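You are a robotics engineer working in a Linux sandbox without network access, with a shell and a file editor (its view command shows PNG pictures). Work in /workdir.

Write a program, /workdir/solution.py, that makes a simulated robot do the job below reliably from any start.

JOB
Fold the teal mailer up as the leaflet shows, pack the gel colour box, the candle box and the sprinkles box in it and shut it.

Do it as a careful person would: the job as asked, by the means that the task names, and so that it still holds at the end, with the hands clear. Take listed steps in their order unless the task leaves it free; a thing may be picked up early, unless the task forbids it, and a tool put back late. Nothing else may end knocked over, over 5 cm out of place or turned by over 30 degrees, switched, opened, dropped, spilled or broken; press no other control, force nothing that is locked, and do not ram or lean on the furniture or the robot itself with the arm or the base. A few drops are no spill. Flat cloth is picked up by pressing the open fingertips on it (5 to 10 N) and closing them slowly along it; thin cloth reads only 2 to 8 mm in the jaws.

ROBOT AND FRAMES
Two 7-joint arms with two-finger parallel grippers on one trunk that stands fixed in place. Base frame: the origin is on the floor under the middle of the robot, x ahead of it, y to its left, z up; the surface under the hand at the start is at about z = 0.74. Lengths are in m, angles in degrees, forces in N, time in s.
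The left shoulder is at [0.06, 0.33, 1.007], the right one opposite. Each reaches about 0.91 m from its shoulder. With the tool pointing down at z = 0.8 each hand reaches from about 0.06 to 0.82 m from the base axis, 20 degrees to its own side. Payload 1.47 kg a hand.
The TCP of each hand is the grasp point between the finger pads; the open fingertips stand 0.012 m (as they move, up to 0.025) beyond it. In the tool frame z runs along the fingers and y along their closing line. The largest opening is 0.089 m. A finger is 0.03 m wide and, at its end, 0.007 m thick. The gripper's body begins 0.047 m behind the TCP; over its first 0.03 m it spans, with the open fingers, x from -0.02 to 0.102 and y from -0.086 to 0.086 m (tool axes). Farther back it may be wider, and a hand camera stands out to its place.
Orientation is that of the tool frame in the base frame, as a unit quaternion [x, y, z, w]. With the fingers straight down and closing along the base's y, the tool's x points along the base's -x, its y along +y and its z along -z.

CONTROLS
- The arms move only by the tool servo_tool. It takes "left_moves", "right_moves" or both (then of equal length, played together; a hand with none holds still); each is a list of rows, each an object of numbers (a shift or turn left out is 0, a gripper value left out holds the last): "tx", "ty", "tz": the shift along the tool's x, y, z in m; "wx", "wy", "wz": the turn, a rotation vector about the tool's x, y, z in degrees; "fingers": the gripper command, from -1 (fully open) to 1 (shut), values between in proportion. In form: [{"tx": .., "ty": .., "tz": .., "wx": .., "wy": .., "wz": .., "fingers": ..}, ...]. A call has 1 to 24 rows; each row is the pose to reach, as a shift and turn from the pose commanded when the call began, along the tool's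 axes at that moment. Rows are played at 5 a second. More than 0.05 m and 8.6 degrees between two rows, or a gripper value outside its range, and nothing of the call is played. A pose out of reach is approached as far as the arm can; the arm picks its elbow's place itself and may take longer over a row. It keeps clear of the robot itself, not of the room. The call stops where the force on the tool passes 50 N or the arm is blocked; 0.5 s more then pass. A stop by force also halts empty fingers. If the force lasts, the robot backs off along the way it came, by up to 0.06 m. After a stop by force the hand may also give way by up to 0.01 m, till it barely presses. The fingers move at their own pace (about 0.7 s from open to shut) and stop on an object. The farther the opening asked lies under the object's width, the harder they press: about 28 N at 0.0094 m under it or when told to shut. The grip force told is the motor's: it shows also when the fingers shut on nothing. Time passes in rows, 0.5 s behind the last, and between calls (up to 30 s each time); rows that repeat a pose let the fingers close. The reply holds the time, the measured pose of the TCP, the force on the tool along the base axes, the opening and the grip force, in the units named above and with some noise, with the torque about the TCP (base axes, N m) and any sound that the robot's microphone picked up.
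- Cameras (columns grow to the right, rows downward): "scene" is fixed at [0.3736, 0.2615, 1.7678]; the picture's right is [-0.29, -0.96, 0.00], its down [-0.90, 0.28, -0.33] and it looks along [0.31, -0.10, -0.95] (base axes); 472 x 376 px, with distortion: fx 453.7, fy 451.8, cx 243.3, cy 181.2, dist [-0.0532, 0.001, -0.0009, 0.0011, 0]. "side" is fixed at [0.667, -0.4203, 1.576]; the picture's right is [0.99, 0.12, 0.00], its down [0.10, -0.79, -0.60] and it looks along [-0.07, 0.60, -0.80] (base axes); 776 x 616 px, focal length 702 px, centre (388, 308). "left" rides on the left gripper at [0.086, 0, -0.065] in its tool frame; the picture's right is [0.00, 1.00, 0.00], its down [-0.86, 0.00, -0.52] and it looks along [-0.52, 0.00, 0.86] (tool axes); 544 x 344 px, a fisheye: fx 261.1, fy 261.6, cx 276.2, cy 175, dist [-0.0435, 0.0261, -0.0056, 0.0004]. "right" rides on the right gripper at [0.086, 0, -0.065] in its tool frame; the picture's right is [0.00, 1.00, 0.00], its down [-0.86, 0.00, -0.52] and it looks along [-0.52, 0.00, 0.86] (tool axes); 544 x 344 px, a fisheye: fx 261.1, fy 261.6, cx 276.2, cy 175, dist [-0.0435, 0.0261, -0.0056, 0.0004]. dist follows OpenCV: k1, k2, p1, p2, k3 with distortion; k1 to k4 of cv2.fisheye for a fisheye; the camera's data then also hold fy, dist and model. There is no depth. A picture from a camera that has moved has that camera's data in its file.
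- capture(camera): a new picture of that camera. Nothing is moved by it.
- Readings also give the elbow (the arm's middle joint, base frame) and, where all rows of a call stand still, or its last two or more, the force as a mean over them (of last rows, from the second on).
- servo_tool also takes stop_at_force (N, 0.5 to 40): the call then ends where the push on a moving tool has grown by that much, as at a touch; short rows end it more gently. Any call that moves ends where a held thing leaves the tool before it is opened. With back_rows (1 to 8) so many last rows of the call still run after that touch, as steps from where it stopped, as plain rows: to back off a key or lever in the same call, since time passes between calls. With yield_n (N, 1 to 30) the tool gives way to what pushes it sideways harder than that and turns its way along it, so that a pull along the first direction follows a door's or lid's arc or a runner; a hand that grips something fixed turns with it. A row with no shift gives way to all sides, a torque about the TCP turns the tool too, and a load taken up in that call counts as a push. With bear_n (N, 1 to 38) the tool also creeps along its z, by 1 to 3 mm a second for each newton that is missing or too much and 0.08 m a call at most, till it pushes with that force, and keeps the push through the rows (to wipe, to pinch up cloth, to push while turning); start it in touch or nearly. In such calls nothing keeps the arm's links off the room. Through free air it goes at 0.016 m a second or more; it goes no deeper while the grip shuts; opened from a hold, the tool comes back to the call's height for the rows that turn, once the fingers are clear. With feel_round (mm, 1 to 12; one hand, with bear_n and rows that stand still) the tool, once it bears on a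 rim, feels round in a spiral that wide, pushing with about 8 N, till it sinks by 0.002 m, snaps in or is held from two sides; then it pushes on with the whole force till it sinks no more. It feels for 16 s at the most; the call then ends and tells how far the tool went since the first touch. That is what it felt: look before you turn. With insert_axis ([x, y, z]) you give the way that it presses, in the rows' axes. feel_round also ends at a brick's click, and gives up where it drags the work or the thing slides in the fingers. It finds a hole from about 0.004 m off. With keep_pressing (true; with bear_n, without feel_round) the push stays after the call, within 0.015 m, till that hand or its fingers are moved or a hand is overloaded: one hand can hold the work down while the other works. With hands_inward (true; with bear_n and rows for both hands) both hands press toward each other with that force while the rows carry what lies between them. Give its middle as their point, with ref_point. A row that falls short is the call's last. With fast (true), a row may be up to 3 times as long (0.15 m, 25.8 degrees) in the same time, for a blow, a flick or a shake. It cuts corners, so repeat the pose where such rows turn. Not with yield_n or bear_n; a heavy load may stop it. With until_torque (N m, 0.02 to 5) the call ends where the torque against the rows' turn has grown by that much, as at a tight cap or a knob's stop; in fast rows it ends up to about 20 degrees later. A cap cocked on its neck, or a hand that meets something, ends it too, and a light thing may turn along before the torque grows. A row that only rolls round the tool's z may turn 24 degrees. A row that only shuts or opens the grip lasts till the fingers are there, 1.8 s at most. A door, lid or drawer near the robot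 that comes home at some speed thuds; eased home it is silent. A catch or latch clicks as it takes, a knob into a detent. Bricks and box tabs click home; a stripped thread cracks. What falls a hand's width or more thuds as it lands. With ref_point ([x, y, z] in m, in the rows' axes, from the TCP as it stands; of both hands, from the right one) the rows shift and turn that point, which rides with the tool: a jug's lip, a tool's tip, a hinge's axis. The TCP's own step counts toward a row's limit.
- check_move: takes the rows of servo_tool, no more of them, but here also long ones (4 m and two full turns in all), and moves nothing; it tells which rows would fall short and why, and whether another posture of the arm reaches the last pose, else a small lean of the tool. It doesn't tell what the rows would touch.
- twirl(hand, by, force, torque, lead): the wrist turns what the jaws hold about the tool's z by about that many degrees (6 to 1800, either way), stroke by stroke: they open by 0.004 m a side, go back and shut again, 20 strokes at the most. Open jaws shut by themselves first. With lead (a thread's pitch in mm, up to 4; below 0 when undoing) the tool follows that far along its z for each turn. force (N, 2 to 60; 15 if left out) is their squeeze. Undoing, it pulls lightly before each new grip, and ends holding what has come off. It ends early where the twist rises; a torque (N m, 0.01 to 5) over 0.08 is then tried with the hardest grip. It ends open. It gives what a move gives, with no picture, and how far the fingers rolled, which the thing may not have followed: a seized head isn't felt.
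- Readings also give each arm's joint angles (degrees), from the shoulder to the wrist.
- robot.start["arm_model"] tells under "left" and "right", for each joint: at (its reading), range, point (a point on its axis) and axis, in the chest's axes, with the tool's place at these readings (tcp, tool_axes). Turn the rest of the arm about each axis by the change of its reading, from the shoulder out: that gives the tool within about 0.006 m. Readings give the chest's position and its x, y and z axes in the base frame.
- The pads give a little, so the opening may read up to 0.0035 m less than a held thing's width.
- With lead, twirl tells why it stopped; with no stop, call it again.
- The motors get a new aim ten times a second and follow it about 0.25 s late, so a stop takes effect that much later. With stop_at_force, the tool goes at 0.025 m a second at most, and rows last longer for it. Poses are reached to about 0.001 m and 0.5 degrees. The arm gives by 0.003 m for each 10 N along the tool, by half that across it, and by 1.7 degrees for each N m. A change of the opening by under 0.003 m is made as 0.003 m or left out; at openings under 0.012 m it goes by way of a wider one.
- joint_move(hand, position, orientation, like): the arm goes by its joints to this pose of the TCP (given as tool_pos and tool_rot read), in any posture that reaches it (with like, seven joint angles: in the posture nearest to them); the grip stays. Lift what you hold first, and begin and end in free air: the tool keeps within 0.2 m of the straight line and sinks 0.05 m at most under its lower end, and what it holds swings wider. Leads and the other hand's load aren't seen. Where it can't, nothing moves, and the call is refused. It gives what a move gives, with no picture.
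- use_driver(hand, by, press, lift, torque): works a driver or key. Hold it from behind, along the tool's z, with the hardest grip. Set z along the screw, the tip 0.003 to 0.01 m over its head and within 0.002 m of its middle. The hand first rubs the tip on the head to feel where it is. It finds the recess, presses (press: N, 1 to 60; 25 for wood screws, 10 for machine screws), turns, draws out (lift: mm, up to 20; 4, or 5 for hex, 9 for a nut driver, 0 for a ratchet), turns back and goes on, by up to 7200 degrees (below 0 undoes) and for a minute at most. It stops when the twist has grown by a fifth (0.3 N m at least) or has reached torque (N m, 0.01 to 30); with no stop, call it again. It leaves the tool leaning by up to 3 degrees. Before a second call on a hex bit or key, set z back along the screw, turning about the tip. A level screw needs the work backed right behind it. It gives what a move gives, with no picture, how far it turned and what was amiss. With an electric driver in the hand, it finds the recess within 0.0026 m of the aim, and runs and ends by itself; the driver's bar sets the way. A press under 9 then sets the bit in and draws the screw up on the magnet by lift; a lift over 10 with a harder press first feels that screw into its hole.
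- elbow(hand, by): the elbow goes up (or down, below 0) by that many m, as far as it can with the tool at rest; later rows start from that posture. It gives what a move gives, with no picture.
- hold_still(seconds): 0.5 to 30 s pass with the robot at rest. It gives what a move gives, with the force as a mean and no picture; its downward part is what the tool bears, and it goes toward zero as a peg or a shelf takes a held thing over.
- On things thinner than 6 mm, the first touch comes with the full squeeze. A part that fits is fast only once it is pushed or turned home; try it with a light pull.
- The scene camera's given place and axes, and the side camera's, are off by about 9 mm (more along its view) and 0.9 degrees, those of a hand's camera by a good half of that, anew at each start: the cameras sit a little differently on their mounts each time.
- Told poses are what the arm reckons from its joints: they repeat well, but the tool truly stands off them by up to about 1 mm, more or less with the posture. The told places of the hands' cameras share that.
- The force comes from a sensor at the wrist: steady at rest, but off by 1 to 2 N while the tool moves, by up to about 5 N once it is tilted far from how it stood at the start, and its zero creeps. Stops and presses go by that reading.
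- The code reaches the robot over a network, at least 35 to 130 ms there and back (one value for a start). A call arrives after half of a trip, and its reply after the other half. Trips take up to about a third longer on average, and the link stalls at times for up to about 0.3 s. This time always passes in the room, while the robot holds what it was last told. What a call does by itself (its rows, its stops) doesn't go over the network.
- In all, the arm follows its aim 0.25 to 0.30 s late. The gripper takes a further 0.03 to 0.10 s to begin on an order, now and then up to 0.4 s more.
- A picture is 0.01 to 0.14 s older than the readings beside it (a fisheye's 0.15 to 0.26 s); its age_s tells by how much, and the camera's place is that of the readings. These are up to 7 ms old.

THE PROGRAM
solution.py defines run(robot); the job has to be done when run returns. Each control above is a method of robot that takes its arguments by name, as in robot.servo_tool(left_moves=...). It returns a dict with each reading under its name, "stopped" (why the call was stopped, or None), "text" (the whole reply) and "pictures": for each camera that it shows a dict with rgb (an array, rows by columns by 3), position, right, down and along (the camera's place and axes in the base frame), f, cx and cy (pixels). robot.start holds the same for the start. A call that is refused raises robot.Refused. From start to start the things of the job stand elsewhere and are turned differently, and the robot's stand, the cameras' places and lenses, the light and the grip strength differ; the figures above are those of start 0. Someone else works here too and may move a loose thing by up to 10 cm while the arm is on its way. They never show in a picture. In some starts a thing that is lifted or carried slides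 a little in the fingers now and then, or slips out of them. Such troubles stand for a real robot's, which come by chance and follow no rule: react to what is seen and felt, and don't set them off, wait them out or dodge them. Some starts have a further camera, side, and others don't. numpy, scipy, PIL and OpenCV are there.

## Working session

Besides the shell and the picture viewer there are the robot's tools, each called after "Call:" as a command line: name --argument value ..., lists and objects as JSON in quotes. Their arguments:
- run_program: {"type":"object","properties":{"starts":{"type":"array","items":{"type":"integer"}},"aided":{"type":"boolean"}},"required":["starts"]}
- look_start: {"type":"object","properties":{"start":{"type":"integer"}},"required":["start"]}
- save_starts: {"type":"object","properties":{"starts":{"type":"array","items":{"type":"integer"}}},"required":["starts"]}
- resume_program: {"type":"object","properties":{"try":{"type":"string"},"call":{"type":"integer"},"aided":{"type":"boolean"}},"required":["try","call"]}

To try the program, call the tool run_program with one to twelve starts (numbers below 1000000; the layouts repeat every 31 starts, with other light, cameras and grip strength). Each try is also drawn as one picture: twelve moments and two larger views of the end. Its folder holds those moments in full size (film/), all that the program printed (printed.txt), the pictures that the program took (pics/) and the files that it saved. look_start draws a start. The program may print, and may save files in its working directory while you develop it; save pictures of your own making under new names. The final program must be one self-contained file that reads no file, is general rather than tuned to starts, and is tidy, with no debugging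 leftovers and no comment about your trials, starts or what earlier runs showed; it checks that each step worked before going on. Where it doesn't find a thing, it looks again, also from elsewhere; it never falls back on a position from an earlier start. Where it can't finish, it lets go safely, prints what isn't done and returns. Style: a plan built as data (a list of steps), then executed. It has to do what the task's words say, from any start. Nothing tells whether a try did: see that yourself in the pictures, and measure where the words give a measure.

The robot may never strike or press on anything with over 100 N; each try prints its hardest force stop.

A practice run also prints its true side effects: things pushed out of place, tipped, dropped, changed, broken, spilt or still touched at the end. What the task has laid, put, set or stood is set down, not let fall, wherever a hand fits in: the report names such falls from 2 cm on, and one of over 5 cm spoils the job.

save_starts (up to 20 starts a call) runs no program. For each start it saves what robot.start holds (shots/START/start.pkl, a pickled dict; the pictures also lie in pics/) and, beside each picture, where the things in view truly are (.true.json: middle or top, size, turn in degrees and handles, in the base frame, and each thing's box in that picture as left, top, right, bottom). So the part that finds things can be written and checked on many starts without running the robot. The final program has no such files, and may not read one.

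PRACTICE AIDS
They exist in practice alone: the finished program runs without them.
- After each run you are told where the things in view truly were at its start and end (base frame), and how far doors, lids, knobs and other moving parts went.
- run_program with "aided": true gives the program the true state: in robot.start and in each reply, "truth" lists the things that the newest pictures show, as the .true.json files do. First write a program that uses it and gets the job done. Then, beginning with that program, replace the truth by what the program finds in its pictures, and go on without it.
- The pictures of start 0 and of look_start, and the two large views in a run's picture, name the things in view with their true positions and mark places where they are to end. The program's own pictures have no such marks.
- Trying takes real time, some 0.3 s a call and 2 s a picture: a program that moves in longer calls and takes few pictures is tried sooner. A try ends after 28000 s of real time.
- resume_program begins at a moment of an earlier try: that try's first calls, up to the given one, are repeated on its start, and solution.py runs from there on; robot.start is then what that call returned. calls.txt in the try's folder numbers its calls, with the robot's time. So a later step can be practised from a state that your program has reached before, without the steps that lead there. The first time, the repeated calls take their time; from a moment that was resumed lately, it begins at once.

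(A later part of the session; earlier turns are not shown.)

```bash
cd /workdir/src; cat c_job.py
```

```text
# ------------------------------------------------------------------------------------- steps

FRONT_WALL, BACK_WALL = ("wall", FRONT), ("wall", BACK)
LOOKOUTS = [(440, -140), (480, -300), (600, -150), (380, -40)]


class Job(Bench):
    def survey(self):
        """Find the flat blank, and use it to learn how the cameras sit on their mounts."""
        stops = []
        for stands in SURVEY:
            for side, stand in zip(HAND, stands):
                self.arms.travel(side, overhead(*stand))
            stops.append(self.eyes.shoot())
        views = sum(stops, [])
        self.eyes.learn_tints(views)
        self.eyes.develop(views)
        rough = search(views, search(stops[-1], Frame(520, 170, -90), {}, 240, 180), {}, 30, 12)
        frame, _ = fit(views, rough, {}, {"x": 20, "y": 20, "yaw": 8}, 30, self.eyes.mounts)
        require(all(agreement(stop, frame, {}) > 0.85 for stop in stops), "the flat mailer was not found")
        self.frame, self.room = frame, Room(views, frame)

    # The front and back walls

    def pry_side(self, side, front):
        """Lift the free edge of a side wall by friction and bend it till it stays up."""
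        R = attitude(right=6.5 * side, front=front)
        outer = int(np.sign(R[0, 1])) * side

        def pad(x, z):
            return self.at([side * x, -14 * bool(front), z], R, 72, outer, -bool(front))

        if self.angle("inner", side) > 18:
            return
        self.approach(side, lambda: pad(259, 60))
        self.go(side, pad(259, 8))
        self.arms.tare(side)
        for z in (-0.5, -1.5, -2.5):
            self.go(side, pad(258, z), step=4)
            if self.arms.force(side)[2] > 2.5:
                break
        for radius in np.arange(69, 62, -1.5):
            self.go(side, pad(176 + radius, z), step=3)
            if side * self.frame.R[:, 0] @ self.arms.force(side) > 6.5:
                break
        self.go(side, [pad(176 + radius * c, z + 69.5 * s) for c, s in map(cos_sin, range(4, 77, 8))])
        self.go(side, [pad(196, 86), pad(262, 86)])
        self.angles["top", side] = 4
        self.confirm(("inner", side), 29, 18)

    def take_handle(self):
        """Bend up the left inner wall, sweep it upright with one pad and pinch it."""
        if self.angle(BACK_WALL) > 25:
            return
        away = self.outward(RIGHT, self.frame.to_base([70, 0, 0]))
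        aside = np.interp(self.frame.yaw, [-20, 20], [0, 1])
        R = rot(X, 34 * aside) @ rot(np.cross(away, Z), 20 * (1 - aside)) @ attitude(away)
        self.arms.travel(LEFT, self.at([-215, 0, 110], attitude(), OPEN))
        self.pin(RIGHT, [70, 0], self.frame.R.T @ R, 24)
        self.pry_side(LEFT, 0)
        R = attitude()
        sweep = [(260, 86), (260, 7), (246, 7), (240, 20), (231, 30), (215, 38), (195, 40)]
        self.go(LEFT, [self.at([-x, 0, z], R, 80 if x > 220 else 60, -1) for x, z in sweep]
                + [self.at([-178, 0, 40], R, 30)], step=30)
        self.pinch(LEFT, self.at([-178, 0, 40], R), CARD)
        self.angles.update({("outer", LEFT): 7, ("top", LEFT): 18, ("inner", LEFT): 65})
        self.go(RIGHT, [self.raised(RIGHT, 100 * Z), BASE.pose([520, -130, 150], attitude(X))])
        self.holder = LEFT

    def drag(self):
        """Bring the blank, by its handle, to where both hands can work on it."""
        if self.angle(BACK_WALL) > 25:
            return
        self.look()
        options = [(Frame(x, y, -90 - max(0, x + 0.28 * y - 530) / 6),
                    abs(x - 485) + abs(y - 165) / 2 + 5 * max(0, self.room.edge + 135 - x))
                   for x in range(445, 526, 10) for y in range(125, 336, 10)]
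        self.slide(LEFT, self.room.choose(options, self.footprint()))
        require(self.look() < 30, "the mailer did not follow the hand")

    def under_lid(self, end, angle):
        """The right hand's pose under the lid's wing, with the blank's tail turned up round a crease of the floor."""
        (c, s), radius = cos_sin(angle), 228 - end * HALF_DEPTH
        R = attitude(right=np.interp(angle, [30, 100], [75, 55]), front=np.interp(angle, [60, 100], [0, -8]))
        return self.at([114, end * HALF_DEPTH + radius * c + 16 * s, radius * s - 17 * c], R)

    def lift_tail(self):
        """Tip the blank up by its handle, and slip the right fingers under the lid."""
        if self.angle(BACK_WALL) > 25:
            return
        kinked = self.angle(FRONT_WALL) > 18
        pivot, tip = ([0, -HALF_DEPTH, 0], 22) if kinked else ([0, -134, 0], 18)
        grip, rest = self.arms.aim[LEFT], self.under_lid(FRONT, 13)
        self.arms.move({LEFT: [grip, self.frame.turned(grip, pivot, X, tip)],
                        RIGHT: [self.beside(rest, [65, 0, 70]), self.beside(rest, [65, 0, 0])]}, step=30)
        self.go(RIGHT, rest, step=15)
        self.go(LEFT, self.frame.turned(grip, pivot, X, tip / 2), step=15)
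        self.go(LEFT, [self.raised(LEFT, [0, 0, 0], 30)] + [self.raised(LEFT, [-15, 0, 0], OPEN)] * 2
                + [self.raised(LEFT, [-20, 0, 70], OPEN)])
        self.angles.update({"tilt": tip / 2, ("outer", LEFT): 0, ("top", LEFT): 6, ("inner", LEFT): 37})

    def kink_front(self):
        """Pin the front wall and lift the rest, so that the wall's edge is left standing off the table."""
        if self.angle(FRONT_WALL) > 18 or self.angle(BACK_WALL) > 25:
            return
        self.pin(LEFT, [35, -100], attitude(X), 22)
        self.go(RIGHT, [self.under_lid(FRONT, a) for a in (25, 35, 45, 55, 65, 74)], step=30)
        self.go(RIGHT, [self.under_lid(FRONT, a) for a in (62, 50, 40, 31)], step=30)
        self.go(LEFT, self.raised(LEFT, 65 * Z), step=20)
        self.go(RIGHT, [self.under_lid(FRONT, a) for a in (20, 13)], step=20)
        self.angles["tilt"] = 11
        self.confirm(FRONT_WALL, 30, 18)

    def raise_back(self):
        """Push the back wall well past upright and keep it there, as the card springs back."""
        R = attitude(right=42, front=-8)

        def push(angle):
            return self.behind(BACK_WALL, [80, 122], {BACK_WALL: angle}, R)

        if self.angle(BACK_WALL) > 25:
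            start = self.under_lid(BACK, 22)
            self.go(RIGHT, [self.beside(start, [120, 0, 100]), self.beside(start, [70, 0, 0]), start])
        self.pin(LEFT, [50, -35], attitude(X, right=-5, front=6), 27, over=60)
        self.angles.pop("tilt", None)
        self.go(RIGHT, [self.under_lid(BACK, a) for a in range(30, 101, 10)])
        self.angles["lid"] = 7
        self.confirm(BACK_WALL, 95, 75)
        self.go(RIGHT, self.behind("lid", [100, 220], {BACK_WALL: 108, "lid": 3}, R), step=20)
        self.go(RIGHT, push(106), step=15)
        self.go(RIGHT, [push(a) for a in (114, 122, 129, 135, 141)])
        self.arms.wait(30)
        self.go(RIGHT, [push(a) for a in (125, 110, 95)])
        self.go(RIGHT, [self.raised(RIGHT, [10, 50, 0]), self.raised(RIGHT, [140, 50, 30]),
                        self.at([215, 20, 60], attitude(right=42))], step=30)
        self.angles["lid"] = -10
        self.confirm(BACK_WALL, 82, 68)

    def pin_floor(self, side):
        """Let this hand take over holding the floor down."""
        if self.holder == side:
            return
        if self.holder:
            self.go(-side, [self.raised(-side, 30 * Z), self.at([-side * 200, -10, 100], attitude(right=35))]
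                    if side == LEFT else [self.raised(LEFT, [0, -10, 70]), self.at([-35, -152, 80], attitude(X))])
        if side == LEFT:
            self.pin(LEFT, [-60, 0], attitude(-X, right=-5), 25)
        else:
            self.go(RIGHT, self.at([215, 10, 70], attitude(right=42)))
            self.pin(RIGHT, [82, 20], attitude(right=42), 30, over=25)

    def raise_front(self):
        R = attitude(X)

        def push(angle):
            return self.behind(FRONT_WALL, [-35, -122], {FRONT_WALL: angle}, R)

        self.approach(LEFT, lambda: self.at([-35, -152, 80], R))
        self.go(LEFT, self.at([-35, -152, 6], R))
        sweep = [(143, 6), (140, 11), (133, 23), (125, 33), (115, 42), (99, 51), (81, 55)]
        self.go(LEFT, [self.at([-35, -y, z], R) for y, z in sweep], step=12)
        self.go(LEFT, [push(a) for a in (100, 110, 120, 130, 138)])
        self.arms.wait(30)
        self.go(LEFT, [push(a) for a in (125, 110, 95)] + [self.at([-35, -100, z], R) for z in (60, 100)])
        self.confirm(FRONT_WALL, 82, 68)

    # The ears

    def lay_handle_back(self):
        R = attitude(-X, right=-8)
        self.turn_hand(LEFT, R)
        way = [(165, 110), (165, 52), (195, 48), (212, 34), (222, 18), (226, 8)]
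        self.go(LEFT, [self.at([-x, -10, z], R) for x, z in way], step=20)
        self.go(LEFT, [self.at([-215, -10, z], R) for z in (40, 100)], step=20)
        self.angles.update({("top", LEFT): 3, ("inner", LEFT): 18})
        self.look()

    def fold_ear(self, side, end):
        ear = "ear", side, end
        R = attitude(side * X, right=side * (24 if end == BACK else 12), front=24 if end == BACK else 0)

        def push(angle):
            radius = np.interp(angle, [0, 70, 140], [56, 44, 40])
            return self.behind(ear, [side * (105 + radius), end * np.interp(angle, [70, 130], [107, 88])], {ear: angle}, R)

        if self.angle(ear) > 72:
            return
        start = self.beside(push(0), [0, end * 14, 0])
        if end == BACK:
            self.go(side, [self.at([side * 215, 0, 100], R), self.beside(start, [side * 45, 0, 45]), start])
        else:
            self.go(side, [self.beside(start, [0, 0, 60]), start])
        self.go(side, [push(a) for a in range(0, 161, 16)])
        self.arms.wait(3)
        self.go(side, [push(135), push(115), self.beside(push(100), [side * 25, -22 * (end == BACK), 60])], step=20)
        self.confirm(ear, 88, 72)

    # The side walls

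    def pry_right(self):
        self.go(RIGHT, self.at([215, -60, 120], attitude(X + Y, front=15), OPEN))
        self.pry_side(RIGHT, 26)

    def pull_walls_up(self):
        """Draw the front and back walls upright with a fingertip on each right ear, and clamp the left ears."""
        R = attitude(X)
        self.go(RIGHT, [self.at(tip, R, OPEN) for tip in ([215, -20, 110], [108, 5, 110], [108, 5, 88])])
        self.go(RIGHT, [self.at([108, 5, 70], R, OPEN), self.at([108, -3, 58], R, 42)], step=4)
        self.angles.update({FRONT_WALL: 87, BACK_WALL: 87})
        self.go(LEFT, self.raised(LEFT, 105 * Z))
        self.turn_hand(LEFT, rot(Z, 35 * (self.frame.origin[1] < 200)) @ HOLDING)
        self.clamp(LEFT, 2, 6.2, CARD)
        self.go(RIGHT, self.raised(RIGHT, 50 * Z, OPEN))
        self.turn_hand(RIGHT, attitude(front=12))
        self.slide(LEFT, self.room_near(535, self.frame.origin[1], -103))
        self.bear_down(LEFT, self.arms.aim[LEFT], 18)

    def hold_right_wall(self):
        self.turn_hand(RIGHT, HOLDING)
        self.clamp(RIGHT, 2, 30, WALL)
        self.let_go(LEFT)
        self.turn_hand(LEFT, attitude(front=12))
        self.slide(RIGHT, self.room_near(540, max(120, self.frame.origin[1] - 120), -90))
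        self.bear_down(RIGHT, self.arms.aim[RIGHT], 18)

    def rolling(self, side, x, z, lean=0, width=0):
        """The pose with the back of the inner fingertip this far from the middle and this high."""
        turn = rot(Y, side * lean)
        return self.at([side * x, 0, z] + 7 * side * turn[:, 0], turn @ attitude(front=12), width, -side)

    def astride(self, side, inner, outer, front=26):
        """The pose with the tips of the two pads at these (distance from the middle, height)."""
        (dx, dz), (x, z) = np.subtract(outer, inner), np.add(outer, inner) / 2
        R = attitude(right=-side * np.degrees(np.arctan2(dz, dx)), front=front)
        return self.at([side * x, 0, z], R, np.hypot(dx, dz))

    def raise_side(self, side):
        """Lift the side wall over the ears, and end with a finger on either side of it."""
        self.look()
        for step, way in ((48, [(262, 100), (262, 10)]),
                          (15, [(247, 10), (240, 20, 5), (231, 30, 15), (215, 32, 30), (198, 28, 42), (184, 26, 45)]),
                          (15, [(174, 44, 38), (161, 62, 25)]),
                          (15, [(146, 77, 15), (122, 89, 8)]),
                          (8, [(106, 93, 0, 30), (96, 95, 0, 74), (90, 96, 25, 74), (80, 98, 47, 74)])):
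            self.go(side, [self.rolling(side, *point) for point in way], step=step)
        self.go(side, [self.astride(side, (67, 93), (118, 40), 19), self.astride(side, (65, 87), (116, 39))], step=8)
        self.angles.update({("top", side): 14, ("inner", side): 70})
        self.confirm(("outer", side), 90, 70)

    def roll_side(self, side):
        """Close the inner wall down over the ears and press till its tabs click into the floor."""
        self.go(side, [self.astride(side, *tips) for tips in (
            ((66, 78), (114, 38)), ((68, 58), (113, 36)), ((80, 40), (112, 32)), ((97, 28), (111, 28)))], step=6, turn=5)
        self.arms.heard, self.arms.zero[side] = "", np.zeros(3)
        self.go(side, [self.at([side * 104.8, 0, 23], TILTED, 8)] * 2)
        self.go(side, [self.at([side * 104.8, 0, 12], TILTED, 8)] * 2, step=4)
        for force in (24, 30, 35, 39, 42, 42, 43):
            if "click" not in self.arms.heard:
                self.press_harder(side, force)
        require("click" in self.arms.heard, "the tabs did not click")
        self.locked |= {(name, side) for name in ("outer", "top", "inner")} | {("ear", side, FRONT), ("ear", side, BACK)}
        self.angles.update(dict.fromkeys(self.locked, 90))

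    def press_top(self, side):
        """Press the rolled edge of a side wall flat, so that its tabs sit deep in their slots."""
        self.let_go(side)
        touch = self.frame.touching([side * 102, 0, HEIGHT + 1], Z, self.frame.R.T @ self.arms.aim[side].R)
        self.go(side, [shifted(touch, 12 * Z)] * 2)
        self.arms.tare(side)
        self.bear_down(side, touch, 14)
        self.go(side, shifted(touch, 20 * Z))

    def set_tray(self):
        """Bring the tray near for packing and shutting, unless it stands there."""
        self.turn_hand(LEFT, attitude(-X, right=-55))
        goal = self.room_near(480, 130, -90)
        if self.holder != RIGHT:
            self.look()
            if np.linalg.norm(goal.origin - self.frame.origin) < 30 and abs(wrap(goal.yaw - self.frame.yaw)) < 8:
                return
            self.turn_hand(RIGHT, HOLDING)
            self.clamp(RIGHT, 2, 30, WALL)
        self.go(RIGHT, self.arms.measured(RIGHT)._replace(width=0))
        self.slide(RIGHT, goal)
        self.let_go(RIGHT)

    # Packing

    def find(self, name):
        """Where a small box lies, and on what; the hand looks from one place after another."""
        item = ITEMS[name]
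        for x, y in LOOKOUTS + [self.frame.to_base([0, -40, 0])[:2]]:
            self.go(RIGHT, overhead(x, y, 190, 150))
            for view in self.eyes.views(("right", "scene")):
                place = locate(view, item, BOARD, [540, -70], 420)
                if place:
                    return place, footing(view, item, place)
        raise Failed(f"the {name} was not found")

    def grip_on(self, item, place, foot):
        R = attitude(X, right=8)
        if place.R[:, 0] @ rot(Z, 75) @ self.outward(RIGHT, place.origin) < 0:
            R = rot(Z, 180) @ R
        return place.pose([0, 0, foot + GRIP_HEIGHT], R, item.width)

    def in_tray(self, place):
        return np.all(np.abs(self.frame.to_local(place.origin)[:2]) < [80, 40])

    def pick(self, name):
        item = ITEMS[name]
        place, foot = self.find(name)
        if self.in_tray(place):
            return
        for height in (70, 35):
            self.go(RIGHT, shifted(self.grip_on(item, place, foot), height * Z, 80))
            view, = self.eyes.views(["right"])
            place = locate(view, item, foot, place.origin, 150)
            require(place, f"the {name} is no longer where it was seen")
            foot = footing(view, item, place)
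        grip = self.grip_on(item, place, foot)._replace(width=item.width + 20)
        self.go(RIGHT, [shifted(grip, 35 * Z), shifted(grip, 24 * Z)])
        require(not self.arms.feel(RIGHT, grip, 7), f"the fingers met something beside the {name}")
        self.go(RIGHT, [grip._replace(width=item.width - 12)] * 3)
        require(abs(self.arms.width(RIGHT) - item.width) < 4, f"the fingers missed the {name}")

    def put_in(self, name, side):
        """Set the box down in the tray, as far toward this side as the hand fits."""
        item, opening = ITEMS[name], self.arms.aim[RIGHT].width

        def over(x, y, z):
            return self.at([x, y, z], HOLDING, item.width)._replace(width=opening)

        if opening > item.width:
            return
        self.go(RIGHT, [self.raised(RIGHT, 40 * Z), over(230, -15, 92), over(side * 24, 0, 92)], step=30, carrying=True)
        self.look()
        tip = self.arms.aim[RIGHT].p + tip_reach(item.width) * self.arms.aim[RIGHT].R[:, 2]
        held = locate(*self.eyes.views(["right"]), item, 92 - GRIP_HEIGHT, tip, 60)
        y = 4 - ((held.origin - tip) @ self.frame.R[:, 1] if held else 0)
        require(self.arms.width(RIGHT) > item.width - 5, f"the {name} slipped out")
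        self.go(RIGHT, [over(side * 24, y, 92), over(side * 24, y, 40)], step=30, carrying=True)
        require(self.arms.feel(RIGHT, over(side * 24, y, CARD), 3), "the floor of the mailer was not felt")
        self.go(RIGHT, [self.raised(RIGHT, z * Z, item.width + 6) for z in (0, 0, 30)], step=15)
        self.go(RIGHT, self.at([0, -5, 90], HOLDING, 70))

    def seen_in_tray(self, name):
        """Where the box lies in the tray, in the mailer's frame."""
        for x in (0, -40, 40):
            self.go(RIGHT, self.at([x, -10, 130], HOLDING, OPEN))
            place = locate(*self.eyes.views(["right"]), ITEMS[name], CARD, self.frame.origin, 120)
            if place and self.in_tray(place):
                return self.frame.to_local(place.origin)
        raise Failed(f"the {name} is not in the mailer")

    def push_aside(self, name, side):
        """Push the box on toward a side wall, leaving a gap there for the lid's wing."""
        x, y, _ = self.seen_in_tray(name)
        start, end = (side * (middle - ITEMS[name].width / 2 - 7) for middle in (side * x - 8, 61))
        if -30 < side * x < 55:
            self.go(RIGHT, [self.at([start, y, z], HOLDING) for z in (90, 30)])
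            if not self.arms.feel(RIGHT, self.at([start, y, 11], HOLDING), 5):
                self.go(RIGHT, [self.at([x, y, 11], HOLDING) for x in (end, end, end - side * 9)], step=8)
            self.go(RIGHT, self.raised(RIGHT, 100 * Z))

    # The lid

    def pinch_lid(self):
        def grip(width=0):
            turn, shift = folded(self.angles)["lid"]
            return self.at(turn @ [-78, 222, CARD / 2] + shift, attitude(-X, right=-55), width)

        self.go(RIGHT, self.at([150, -40, 170], HOLDING))
        self.approach(LEFT, lambda: backed(grip(50), 90))
        self.go(LEFT, [backed(grip(50), 80), grip(40)], step=20)
        self.pinch(LEFT, grip(), CARD)
        self.go(LEFT, self.at([-78, HALF_DEPTH, 157], attitude(-X, right=-55)), step=5)
        self.angles["lid"] = 90 - self.angle(BACK_WALL)
        self.holder = LEFT

    def fold_flap(self):
        def push(angle):
            R = attitude(X, right=30, front=np.interp(angle, [0, 90, 165], [-3, 10, 30]))
            return self.behind("flap", [20, 264.5 + 50], {"flap": angle}, R)

        self.turn_hand(RIGHT, attitude(X, right=30))
        self.look()
        start = self.beside(push(0), 14 * Y)
        self.go(RIGHT, [self.beside(start, [200, 10, 20]), start])
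        self.go(RIGHT, [push(a) for a in range(0, 145, 12)])
        self.arms.wait(15)
        self.go(RIGHT, [push(a) for a in (125, 105, 80)] + [self.beside(push(80), [120, -20, 40])])
        self.confirm("flap", 85, 68)

    def fold_wing(self, side):
        wing = "wing", side

        def push(angle):
            R = attitude(side * X, right=side * 60, front=np.interp(angle, [0, 90, 160], [-5, 5, 25]))
            return self.behind(wing, [side * (96.3 + 47), 202], {wing: angle}, R)

        start = self.beside(push(0), 14 * Y)
        self.go(side, [self.beside(start, [side * 90, -40, 40]), self.beside(start, [side * 60, 0, 20]), start])
        self.go(side, [push(a) for a in range(0, 161, 16)])
        self.arms.wait(8)
        self.go(side, [push(a) for a in (135, 115, 95)] + [self.beside(push(95), [side * 70, 0, 20])])
        self.confirm(wing, 90, 76)

    def hold_beside_wing(self):
        R = attitude(-Y, front=20)
        self.turn_hand(RIGHT, R)
        self.go(RIGHT, self.at([150, -60, 110], R, 50))
        self.clamp(RIGHT, -22, 30, WALL, R)
        self.let_go(LEFT)
        self.look("lid")

    def lower_lid(self):
        """Ride the crease between lid and flap down, till the wings have entered the tray."""
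        def on_crease(angle, press):
            turn, shift = folded({**self.angles, "lid": angle})["lid"]
            return self.at(turn @ [-30, 264.5, CARD / 2] + shift + (CARD / 2 - press) * Z, PRESSING)

        self.turn_hand(LEFT, PRESSING)
        self.approach(LEFT, lambda: [self.beside(on_crease(0, 0), [-150, 0, 40]), on_crease(self.angle("lid"), -30)])
        start = self.angle("lid")
        self.go(LEFT, on_crease(start, -8))
        self.go(LEFT, [on_crease(a, 2) for a in np.linspace(start, max(start, 5), 4)], step=4)
        if self.holder == RIGHT:
            self.let_go(RIGHT)
            self.go(RIGHT, self.at([190, -80, 130], attitude(-Y, front=20)))
        self.turn_hand(RIGHT, TUCKING)
        self.go(LEFT, [on_crease(a, 2) for a in np.linspace(max(start, 5), 54, 11)])
        self.confirm("lid", 53, 42)

    def on_lid(self, angle, radius=70):
        return shifted(self.behind("lid", [-15, 134.8 + radius], {"lid": angle}, PRESSING), -2 * Z)

    def tuck(self):
        """Keep the flap bent in with the right hand while the left brings its edge down behind the front wall."""
        def on_flap(lid, flap, radius):
            return self.behind("flap", [20, 264.5 + radius], {"lid": lid, "flap": flap}, TUCKING)

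        self.go(LEFT, [self.on_lid(54, 125), self.on_lid(54)], step=10)
        self.look("flap")
        lid, flap = self.angle("lid"), self.angle("flap")
        start = on_flap(lid, flap - 22, 38)
        self.go(RIGHT, [self.beside(start, [180, -20, 10]), self.beside(start, [0, -20, 10]), start])
        self.go(RIGHT, [on_flap(lid, a, 38) for a in np.linspace(flap - 10, 118, 6)])
        course = [(58, 118, 38), (62, 118, 37), (66, 117, 33), (70, 114, 28), (74, 110, 24)]
        self.arms.move({LEFT: [self.on_lid(stage[0]) for stage in course],
                        RIGHT: [on_flap(*stage) for stage in course]}, step=4)
        self.go(RIGHT, [self.raised(RIGHT, [0, -40, 5]), self.raised(RIGHT, [170, -40, 60])], step=20)

    def press_home(self):
        self.go(LEFT, self.on_lid(82), step=4)
        self.bear_down(LEFT, self.on_lid(89), 15)
        self.go(LEFT, self.raised(LEFT, 100 * Z), step=15)
        self.angles.update({"lid": 90, "flap": 89})

    def inspect(self):
        self.withdraw()
        self.confirm("lid", 90, 85)


PRESSING, TUCKING = attitude(right=-12), attitude(right=60, front=25)
WALL, GRIP_HEIGHT = 9.5, 5.5

PLAN = [
    ("find the mailer", [(Job.survey,)]),
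    ("raise the back wall", [(Job.take_handle,), (Job.drag,), (Job.lift_tail,), (Job.kink_front,), (Job.raise_back,)]),
    ("raise the front wall", [(Job.pin_floor, RIGHT), (Job.raise_front,)]),
    ("fold the left ears in", [(Job.pin_floor, RIGHT), (Job.lay_handle_back,),
                               (Job.fold_ear, LEFT, BACK), (Job.fold_ear, LEFT, FRONT)]),
    ("fold the right ears in", [(Job.pin_floor, LEFT), (Job.fold_ear, RIGHT, BACK), (Job.fold_ear, RIGHT, FRONT)]),
    ("lock the right side wall", [(Job.pin_floor, LEFT), (Job.pry_right,), (Job.pull_walls_up,),
                                  (Job.raise_side, RIGHT), (Job.roll_side, RIGHT), (Job.press_top, RIGHT)]),
    ("lock the left side wall", [(Job.hold_right_wall,), (Job.raise_side, LEFT), (Job.roll_side, LEFT),
                                 (Job.press_top, LEFT)]),
    ("set the tray in place", [(Job.set_tray,)]),
    ("pack the gel colour box", [(Job.pick, "gel colour box"), (Job.put_in, "gel colour box", LEFT),
                                 (Job.push_aside, "gel colour box", LEFT)]),
    ("pack the candle box", [(Job.pick, "candle box"), (Job.put_in, "candle box", RIGHT),
                             (Job.push_aside, "candle box", RIGHT)]),
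    ("pack the sprinkles box", [(Job.pick, "sprinkles box"), (Job.put_in, "sprinkles box", 0),
                                (Job.seen_in_tray, "sprinkles box")]),
    ("fold the flap and the right wing", [(Job.set_tray,), (Job.pinch_lid,), (Job.fold_flap,), (Job.fold_wing, RIGHT)]),
    ("fold the left wing", [(Job.hold_beside_wing,), (Job.fold_wing, LEFT)]),
    ("shut the lid", [(Job.lower_lid,), (Job.tuck,), (Job.press_home,), (Job.inspect,)]),
]


def carry_out(job, name, steps):
    """Do one part of the plan; after a mishap let go, look again and begin that part anew."""
    for attempt in range(3):
        try:
            if attempt:
                job.take_stock()
            for action, *arguments in steps:
                action(job, *arguments)
            return True
        except (Failed, job.arms.robot.Refused) as trouble:
            print(f"Could not {name}: {trouble}")
            job.withdraw()
    return False


def run(robot):
    job = Job(robot)
    for number, (name, steps) in enumerate(PLAN):
        if not carry_out(job, name, steps):
            print("Not done: " + "; ".join(name for name, _ in PLAN[number:]))
            return
    print("The mailer is folded, packed and shut.")
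```

```bash
cd /workdir/src; cat d_dev.py e_truth.py fake.py; cat sm lg
```

```text
# ================================================================= DEV HARNESS
import pickle
LOG=open('log.txt','w')
def log(*a):
    LOG.write(' '.join(map(str,a))+'\n');LOG.flush()
np.set_printoptions(precision=1,suppress=True,linewidth=200)
class Spy:
    def __init__(s,robot):
        s.r=robot;s.Refused=robot.Refused;s.start=dict(robot.start);s.T={};s.n=0;s.data=[];s.looks=[];s.fake=type(robot).__name__=='Fake';s.job=None
        s.resumed='arm_model' not in s.start or s.start.get('clock',0)>0
        s.take(s.start)
    def take(s,r):
        for t in r.get('truth') or []: s.T[t['name']]=dict(t,seen=s.n)
    def angles(s,r=None):
        ts=r.get('truth') or [] if r else s.T.values()
        return ' '.join('%s=%.0f'%(''.join(w[0] for w in t['name'].split()[2:]),t['now']) for t in sorted(ts,key=lambda t:t['name']) if abs(t.get('now',0))>1.5)
    def note(s,r,kind):
        import sys
        s.n+=1;s.take(r);f=sys._getframe(2);who=[]
        while f and len(who)<1:
            if f.f_code.co_name not in('move','travel','picture','go','wait','feel'): who.append('%s:%d'%(f.f_code.co_name,f.f_lineno-f.f_code.co_firstlineno))
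            f=f.f_back
        m=s.T.get('teal mailer',{})
        if 'clock' in r and 'left_force' in r:
            M=s.job.frame.R if s.job and s.job.frame else np.eye(3)
            F=lambda h:'%.0f,%.0f,%.0f'%tuple(np.round(M.T@r[h+'_force'])+0.)
            extra=[l for l in r['text'].split('\n') if 'short' in l or 'stopped' in l or 'heard' in l or 'click' in l]
            a=s.angles(r);old=getattr(s,'olda',{});new=dict(x.split('=') for x in a.split())
            for t in r.get('truth') or []:
                if 'now' in t: new.setdefault(''.join(w[0] for w in t['name'].split()[2:]),'0')
            for t in r.get('truth') or []:
                if t['name'] in ITEMS or 'board' in t['name']: new[t['name'][:3]]='%d,%d,%d/%d/%d'%(*[round(v*500)*2 for v in t['centre']],t['yaw'],t['tilt'])
            ch=' '.join('%s=%s'%kv for kv in new.items() if old.get(kv[0],'0')!=kv[1]);old.update(new);s.olda=old
            mm='m%s,%s,%s/%d/%d'%(*[int(v*1000) for v in m['centre']],m['yaw'],m['tilt']) if m else ''
            log('#%d t%.0f'%(s.n,r['clock']),kind+who[0],mm if mm!=getattr(s,'oldm','') else '',ch,'L',F('left'),'R',F('right'),*[e[:230] for e in extra]);s.oldm=mm
        s.data.append((s.n,who[0],{k:v for k,v in r.items() if k not in('pictures',)},{k:tuple(v) for k,v in s.job.arms.aim.items()} if s.job else None,r.get('pictures') if kind=='P ' else None))
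        return r
    def servo_tool(s,**k): return s.note(s.r.servo_tool(**k),'')
    def hold_still(s,**k): return s.note(s.r.hold_still(**k),'W ')
    def joint_move(s,**k):
        try: return s.note(s.r.joint_move(**k),'J ')
        except s.Refused as e: s.n+=1;log('#%d refused'%s.n,k['hand'],e);raise
    def elbow(s,**k):
        q=s.job.arms.reading[k['hand']+'_joint angles']
        try: r=s.note(s.r.elbow(**k),'E ');log('note elbow',k['hand'],*np.int32(q),'->',*np.int32(r[k['hand']+'_joint angles']),r['stopped'] or '');return r
        except s.Refused as e: s.n+=1;log('#%d refused'%s.n,k['hand'],e);raise
    def capture(s,**k): return s.note(s.r.capture(**k),'P ')
    def check_move(s,**k): s.n+=1;return s.r.check_move(**k)
_chain=Chain.__init__
def _init(self,start,hand): _chain(self,start if 'arm_model' in start and not start.get('clock') else START0,hand)
Chain.__init__=_init
_require=require
def dev_run(robot,first=0,last=None,truth=True,offset=0,aim=None):
    global require,print,STEP
    spy=Spy(robot);spy.n=offset;print=log
    if spy.fake: require=lambda c,m:None
    job=Job(spy);spy.job=job;job.spy=spy
    if aim: job.arms.aim={k:Pose(np.array(p),np.array(R),w) for k,(p,R,w) in aim.items()}
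    if truth: use_truth(job,spy)
    try:
        for STEP,(name,step,*args) in list(enumerate(PLAN))[first:last]:
            log('==',STEP,name,'after call',spy.n);step(job,*args)
            if not spy.fake: 
                log('   ',spy.angles())
    except (Failed,robot.Refused) as e:
        log('FAILED',e);spy.capture(camera='scene')
    except Exception:
        import traceback;log(traceback.format_exc())
        if spy.fake: raise
    if not spy.fake: spy.capture(camera='scene');pickle.dump(spy.data,open('data.pkl','wb'));pickle.dump(spy.looks,open('looks.pkl','wb'))
def true_frame(spy):
    T=spy.T;m=T['teal mailer'];A=[[0,0]];B=[m['centre'][:2]]
    for n,p in (('front wall',(0,-66.5)),('back wall',(0,66.5)),('left outer wall',(-108.3,0)),('right outer wall',(108.3,0))):
        t=T.get('teal mailer '+n)
        if t and t['seen']==m['seen']: A.append(p);B.append(t['pivot'][:2])
    A=np.array(A,float);B=np.array(B)*1000;a=A-A.mean(0);b=B-B.mean(0)
    w=(a*a).sum();yaw=m['yaw']
    if w>1: yaw+=wrap(np.degrees(np.arctan2((a[:,0]*b[:,1]-a[:,1]*b[:,0]).sum(),(a*b).sum()))-yaw)*w/(w+57**2)
    return Frame(*(B.mean(0)-rot(Z,yaw)[:2,:2]@A.mean(0)),yaw)
TRUE_NAME={('wall',-1):'front wall',('wall',1):'back wall','lid':'lid','flap':'tuck flap'}
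for _s in HAND:
    TRUE_NAME.update({k:HAND[_s]+' '+v for k,v in {('ear',_s,-1):'front ear',('ear',_s,1):'back ear',('wing',_s):'lid wing',('outer',_s):'outer wall',('top',_s):'wall top',('inner',_s):'inner wall'}.items()})
def true_angles(spy): return {k:spy.T['teal mailer '+v]['now'] for k,v in TRUE_NAME.items() if 'teal mailer '+v in spy.T}
def use_truth(job,spy):
    if spy.fake and globals().get('TRAY'):
        job.frame=Frame(*TRAY);job.angles={k:90 for k in PANELS if k[0] in('wall','ear','outer','top','inner')}
    def shoot(what):
        if spy.fake or job.frame is None: return
        import time,sys;time.sleep(0.3);P={}
        for c in ('scene','left','right'):
            if what=='mailer' or c!='left': r=spy.r.capture(camera=c);spy.n+=1;spy.take(r);P[c]=r['pictures'][c]
        spy.looks.append(dict(n=spy.n,step=STEP,who=sys._getframe(2).f_code.co_name,what=what,pictures=P,frame=(*job.frame.origin[:2],job.frame.yaw),angles=dict(job.angles),T=dict(spy.T),reading={k:v for k,v in r.items() if k.startswith(('left','right'))}))
    def look():
        shoot('mailer')
        if not spy.fake or job.frame is None: job.frame=true_frame(spy);job.angles=true_angles(spy)
    job.find=lambda n:shoot(n) or (Frame(*np.array(spy.T[n]['centre'][:2])*1000,spy.T[n]['yaw']),spy.T[n]['foot_top_z'][0]*1000-740)
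    job.look=look;look();f0=job.frame
    b=spy.T.get('black slate board') or spy.T.get('sprinkles box')
    if b:
        c,s=np.abs(cos_sin(b['yaw']));edge=b['centre'][1]*1000+140*c+75*s
        job.goal=lambda:Frame(*GOAL) if globals().get('GOAL') else Frame(np.clip(f0.origin[0]+5,455,490 if edge<-30 else 460),max(140,edge+272),-90)
def tabs(job,s='right'):
    if job.spy.fake: return
    T=job.spy.T;a=np.cumsum([T['teal mailer %s %s'%(s,k)]['now'] for k in('outer wall','wall top','inner wall')])
    p=np.array([108.3,1.5])+sum(l*np.array(cos_sin(x)) for l,x in zip((67.9,6.9,69.9),a))
    log('note tab',p,a,'w %.1f %.0f'%(job.arms.reading[s+'_grip_width']*1000,job.arms.reading[s+'_grasp_force']))
"""Kinematic stand-in for the robot: catches errors, reach and joint limits."""
import traceback,sys,pickle,json,glob,os
import numpy as np
from scipy.spatial.transform import Rotation as Rot
import builtins
exec(open('/workdir/dev/kin.py').read())
CLEAR=os.environ.get('CLEAR');C={};exec(open('/workdir/src/clear.py').read(),C)
class Fake:
    class Refused(Exception): pass
    def __init__(s,start,G):
        s.G=G;s.start=pickle.load(open(f'/workdir/shots/{start}/start.pkl','rb'))
        T={}
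        for f in glob.glob(f'/workdir/shots/{start}/pics/*.true.json'):
            for t in json.load(open(f))['things']: T[t['name']]=t
        s.T=T;s.start['truth']=list(T.values());s.fake=True
        H=('left','right')
        s.arm={h:Arm(s.start,h) for h in H};s.q={h:s.arm[h].q0.copy() for h in H}
        if os.environ.get('FROM'):
            run,call=os.environ['FROM'].split();d=[d for d in pickle.load(open(f'/workdir/runs/{run}/data.pkl','rb')) if d[0]<=int(call) and 'left_joint angles' in d[2]][-1]
            s.q={h:np.array(d[2][h+'_joint angles']) for h in H};s.start.update({k:v for k,v in d[2].items() if k.startswith(H)},clock=1)
        s.P={h:s.arm[h].fk(s.q[h])[:2] for h in H};s.w={h:0.089 for h in H};s.t=0;s.n=0;s.trace=[];s.hits={};s.near={}
    def reply(s):
        s.n+=1
        r={'stopped':None,'text':'','clock':round(s.t,1),'truth':list(s.T.values()),'pictures':s.start['pictures']}
        for h in s.P:
            r.update({h+'_tool_pos':list(s.P[h][0]),h+'_tool_rot':list(Rot.from_matrix(s.P[h][1]).as_quat()),h+'_force':[0,0,0.],h+'_ft_torque':[0,0,0],h+'_grip_width':max(s.w[h],0.002),h+'_grasp_force':0,h+'_joint angles':[float(v) for v in s.q[h].round()]})
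        return r
    def servo_tool(s,left_moves=None,right_moves=None,**k):
        mv={h:m for h,m in (('left',left_moves),('right',right_moves)) if m}
        P0=dict(s.P);bad={}
        for i in range(len(next(iter(mv.values())))):
            for h,m in mv.items():
                r=m[i];p0,R0=P0[h]
                p=p0+R0@[r.get(a,0) for a in ('tx','ty','tz')];R=R0@Rot.from_rotvec([r.get(a,0) for a in ('wx','wy','wz')],degrees=True).as_matrix()
                s.P[h]=(p,R);s.q[h][3]=max(s.q[h][3],40);s.q[h],miss=s.arm[h].solve(p,R,s.q[h],n=15)
                if 'fingers' in r: s.w[h]=(1-r['fingers'])*0.0445
                if miss>0.002 or (s.q[h]<s.arm[h].lo).any() or (s.q[h]>s.arm[h].hi).any(): bad[h]=(i,round(miss,3),s.q[h].round())
            s.arms();s.check(mv);s.t+=0.2;s.trace.append((s.n+1,dict(s.P),{h:q.copy() for h,q in s.q.items()},dict(s.w)))
        s.ext={h:(np.minimum(s.ext[h][0],q),np.maximum(s.ext[h][1],q)) for h,q in s.q.items()} if hasattr(s,"ext") else {h:(q,q) for h,q in s.q.items()}
        if bad:
            s.nbad=getattr(s,'nbad',0)+1
            if s.nbad<5: builtins.print(' call',s.n+1,traceback.extract_stack()[3].name,*[(h[0],round(b[1]*1000),list(map(int,b[2]))) for h,b in bad.items()])
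        s.t+=0.7;return s.reply()
    def arms(s):
        L=[]
        for h in s.q:
            p,R,P,_=s.arm[h].fk(s.q[h]);P=np.r_[P[3:5],[p-R[:,2]*.27,p-R[:,2]*.08]];L.append(np.concatenate([np.linspace(a,b,10) for a,b in zip(P,P[1:])]))
        d=np.linalg.norm(L[0][:,None]-L[1],axis=-1).min()*1000
        if d<140:
            w=s.who();s.near[w]=min(s.near.get(w,999),int(d))
    def who(s): return [f.name for f in traceback.extract_stack()][3]+str(s.G.get('STEP',''))
    def check(s,mv):
        if not CLEAR: return
        f=sys._getframe(2)
        while f.f_code.co_name in('move','feel','go','servo_tool','<lambda>'): f=f.f_back
        job=f.f_locals['self'];who='%s:%d'%(f.f_code.co_name,f.f_lineno-f.f_code.co_firstlineno)
        L={h:job.frame.carried(C['Pose'](p*1000,R,s.w[h]*1000),C['F0']) for h,(p,R) in s.P.items()}
        for h in mv:
            for k,v in C['clearance'](L[h],job.angles,L['left' if h=='right' else 'right'],limit=6).items():
                if k[0] in('tip','finger') and not k[1].startswith('other'): k=('F',k[1])
                d=s.hits.setdefault((s.n+1,who,h[0]),{});d[k]=min(d.get(k,99),v)
    def joint_move(s,hand,position,orientation,like=None):
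        p=np.array(position);R=Rot.from_quat(orientation).as_matrix()
        q,miss=s.arm[hand].solve(p,R,like if like is not None else s.q[hand])
        if miss>0.002: builtins.print('call',s.n+1,'JUMP MISS',hand,miss)
        path=np.array([s.arm[hand].fk(x)[0] for x in np.linspace(s.q[hand],q,15)]);dev=path-np.linspace(path[0],path[-1],15)
        if os.environ.get('SWING'): builtins.print(' swing',s.who(),hand,np.int32(dev.min(0)*1000),np.int32(dev.max(0)*1000),np.int32(s.q[hand]),np.int32(q))
        s.t+=1+np.abs(q-s.q[hand]).max()/55;s.q[hand]=q;s.P[hand]=(p,R);return s.reply()
    def elbow(s,hand,by):
        for sw in np.linspace(s.q[hand][2],0,6): s.q[hand],miss=s.arm[hand].solve(*s.P[hand],s.q[hand],sw)
        s.t+=1.5;return s.reply()
    def capture(s,camera): return s.reply()
    def hold_still(s,seconds): s.t+=seconds;return s.reply()
if __name__=='__main__':
    os.makedirs('/tmp/fk',exist_ok=True);os.chdir('/tmp/fk')
    for st in sys.argv[1:]:
        G={};exec(compile(open('/workdir/solution.py').read(),'/workdir/solution.py','exec'),G)
        f=Fake(int(st),G);G['TRAY']=eval(os.environ.get('TRAY','None'));G['GOAL']=eval(os.environ.get('GOAL','None'));G['Job'].bear_down=lambda j,side,touch,force:j.go(side,touch,step=7);G['run'](f);print(st,'time',round(f.t),'calls',f.n,*[(h[0],list(map(int,a)),list(map(int,b))) for h,(a,b) in f.ext.items()])
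        if f.near: print('  near',f.near)
        for k,d in f.hits.items():
            if k[0]>=int(CLEAR): print(*k,' '.join('%s/%s=%.0f'%(*a,v) for a,v in d.items()))
#!/bin/bash
for d in $(/workdir/src/last $1); do echo $d; grep -v '^#' $d/log.txt | tr '\n' ' ' | sed 's/==/\n/g; s/after call//g; s/  */ /g' | tail -${2:-99} | cut -c1-220; echo; done; date
#!/bin/bash
# usage: lg dir from to
awk -v a=$2 -v b=$3 '/^#/{n=substr($1,2)+0} n>=a&&n<=b&&/^#|^width|^note/' /workdir/runs/$1/log.txt | sed 's/  */ /g' | cut -c1-${4:-170}
```

```bash
cd /workdir/src; df -h /workdir | tail -1; du -sh ../runs; cat vlib.py; cat last; ls ../runs/046_start3 ../runs/046_start3/pics | head -30; head -c 600 ../dev/model0.py; cat edit.py
```

```text
/dev/vda        252G  2.7G   79G   4% /
1.1G	../runs
import pickle,json,glob,sys,os,time
for f in ['a_core.py']+sorted(glob.glob('/workdir/src/b_*.py'))+['c_job.py']: exec(compile(open(os.path.join('/workdir/src',f)).read(),f,'exec'))
exec(open('/workdir/src/e_truth.py').read())
np.set_printoptions(precision=1,suppress=True,linewidth=200)
log=print
def shot(s):
    st=pickle.load(open(f'/workdir/shots/{s}/start.pkl','rb'));T={}
    for f in glob.glob(f'/workdir/shots/{s}/pics/*.true.json'):
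        for t in json.load(open(f))['things']: T[t['name']]=dict(t,seen=0)
    return st,T
class TT:
    def __init__(s,T): s.T=T
def mosaic(ims,cols,w=None,labels=None):
    out=[]
    for i,im in enumerate(ims):
        im=np.ascontiguousarray(np.uint8(np.clip(im,0,255))[...,::-1])
        if w:
            h=int(w*ims[0].shape[0]/ims[0].shape[1]);s=min(w/im.shape[1],h/im.shape[0]);r=cv2.resize(im,None,fx=s,fy=s,interpolation=cv2.INTER_AREA)[:h,:w];im=np.zeros((h,w,3),np.uint8);im[:r.shape[0],:r.shape[1]]=r
        if labels: cv2.putText(im,str(labels[i]),(3,12),0,.4,(0,0,255),1)
        out.append(im)
    while len(out)%cols: out.append(out[0]*0)
    cv2.imwrite('/workdir/v/a.png',np.vstack([np.hstack(out[i:i+cols]) for i in range(0,len(out),cols)]))
def looks(run): return pickle.load(open(f'/workdir/runs/{run}/looks.pkl','rb'))
def nm(n): return n if isinstance(n,str) else n[0]+''.join({-1:'-',1:'+'}[v] for v in n[1:])
def overlay(v,frame,angles):
    im=np.ascontiguousarray(v.picture['rgb']).copy();px=v.project(SHAPE.place(frame,angles)[0])
    for i in range(len(PANELS)): cv2.polylines(im,[np.int32(np.clip(px[SHAPE.panel==i],-3000,3000)*8)],True,(255,0,255),1,cv2.LINE_AA,3)
    return im
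def ferr(f,t): return np.r_[t.to_local(f.origin)[:2],wrap(f.yaw-t.yaw)]
#!/bin/bash
ls -d /workdir/runs/*/ | sort -V | tail -${1:-1}
../runs/046_start3:
calls.txt
data.pkl
film
film.png
log.txt
looks.pkl
pics
printed.txt
solution.py

../runs/046_start3/pics:
000_left.json
000_left.png
000_right.json
000_right.png
000_scene.json
000_scene.png
000_side.json
000_side.png
003_scene.json
003_scene.png
004_left.json
004_left.png
005_right.json
005_right.png
009_scene.json
009_scene.png
010_left.json
010_left.png
START0={'arm_model': {'left': {'at': [27.88, -5.77, 1.83, 109.52, 0.12, 76.26, -150.33], 'range': [[-175.0, 175.0], [-116.0, 118.0], [-175.0, 175.0], [-3.0, 181.0], [-175.0, 175.0], [-95.0, 178.0], [-175.0, 175.0]], 'point': [[0.06, 0.33, 0.0], [0.06, 0.33, 0.0], [0.034, 0.3438, 0.2915], [0.0793, 0.3179, 0.2968], [0.3843, 0.1439, 0.2906], [0.3843, 0.1439, 0.2906], [0.4504, 0.1064, 0.1936]], 'axis': [[0.0, 0.0, -1.0], [0.4677, 0.8839, 0.0], [0.0888, -0.047, -0.9949], [0.4955, 0.8686, 0.0032], [-0.8441, 0.4806, 0.2378], [0.495, 0.8689, 0.0011], [-0.0004, -0.0011, 1.0]], 'slides': [False, False, import re
class Ed:
    def __init__(s,f): s.f='/workdir/src/'+f;s.s=open(s.f).read()
    def sub(s,name,new,ind='    '):
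        a=s.s.index('\n'+ind+'def %s('%name)+1;m=re.search(r'\n    def |\n\n\n\S' if ind else r'\n\n\n\S|\Z',s.s[a+5:]+'\n\n\nX');b=a+5+m.start()
        s.s=s.s[:a]+new.strip('\n')+('\n' if m.group().startswith('\n ') else '')+s.s[b:];s.save()
    def rep(s,a,b):
        assert a in s.s,a
        s.s=s.s.replace(a,b);s.save()
    def save(s): open(s.f,'w').write(s.s.rstrip('\n')+'\n')
```

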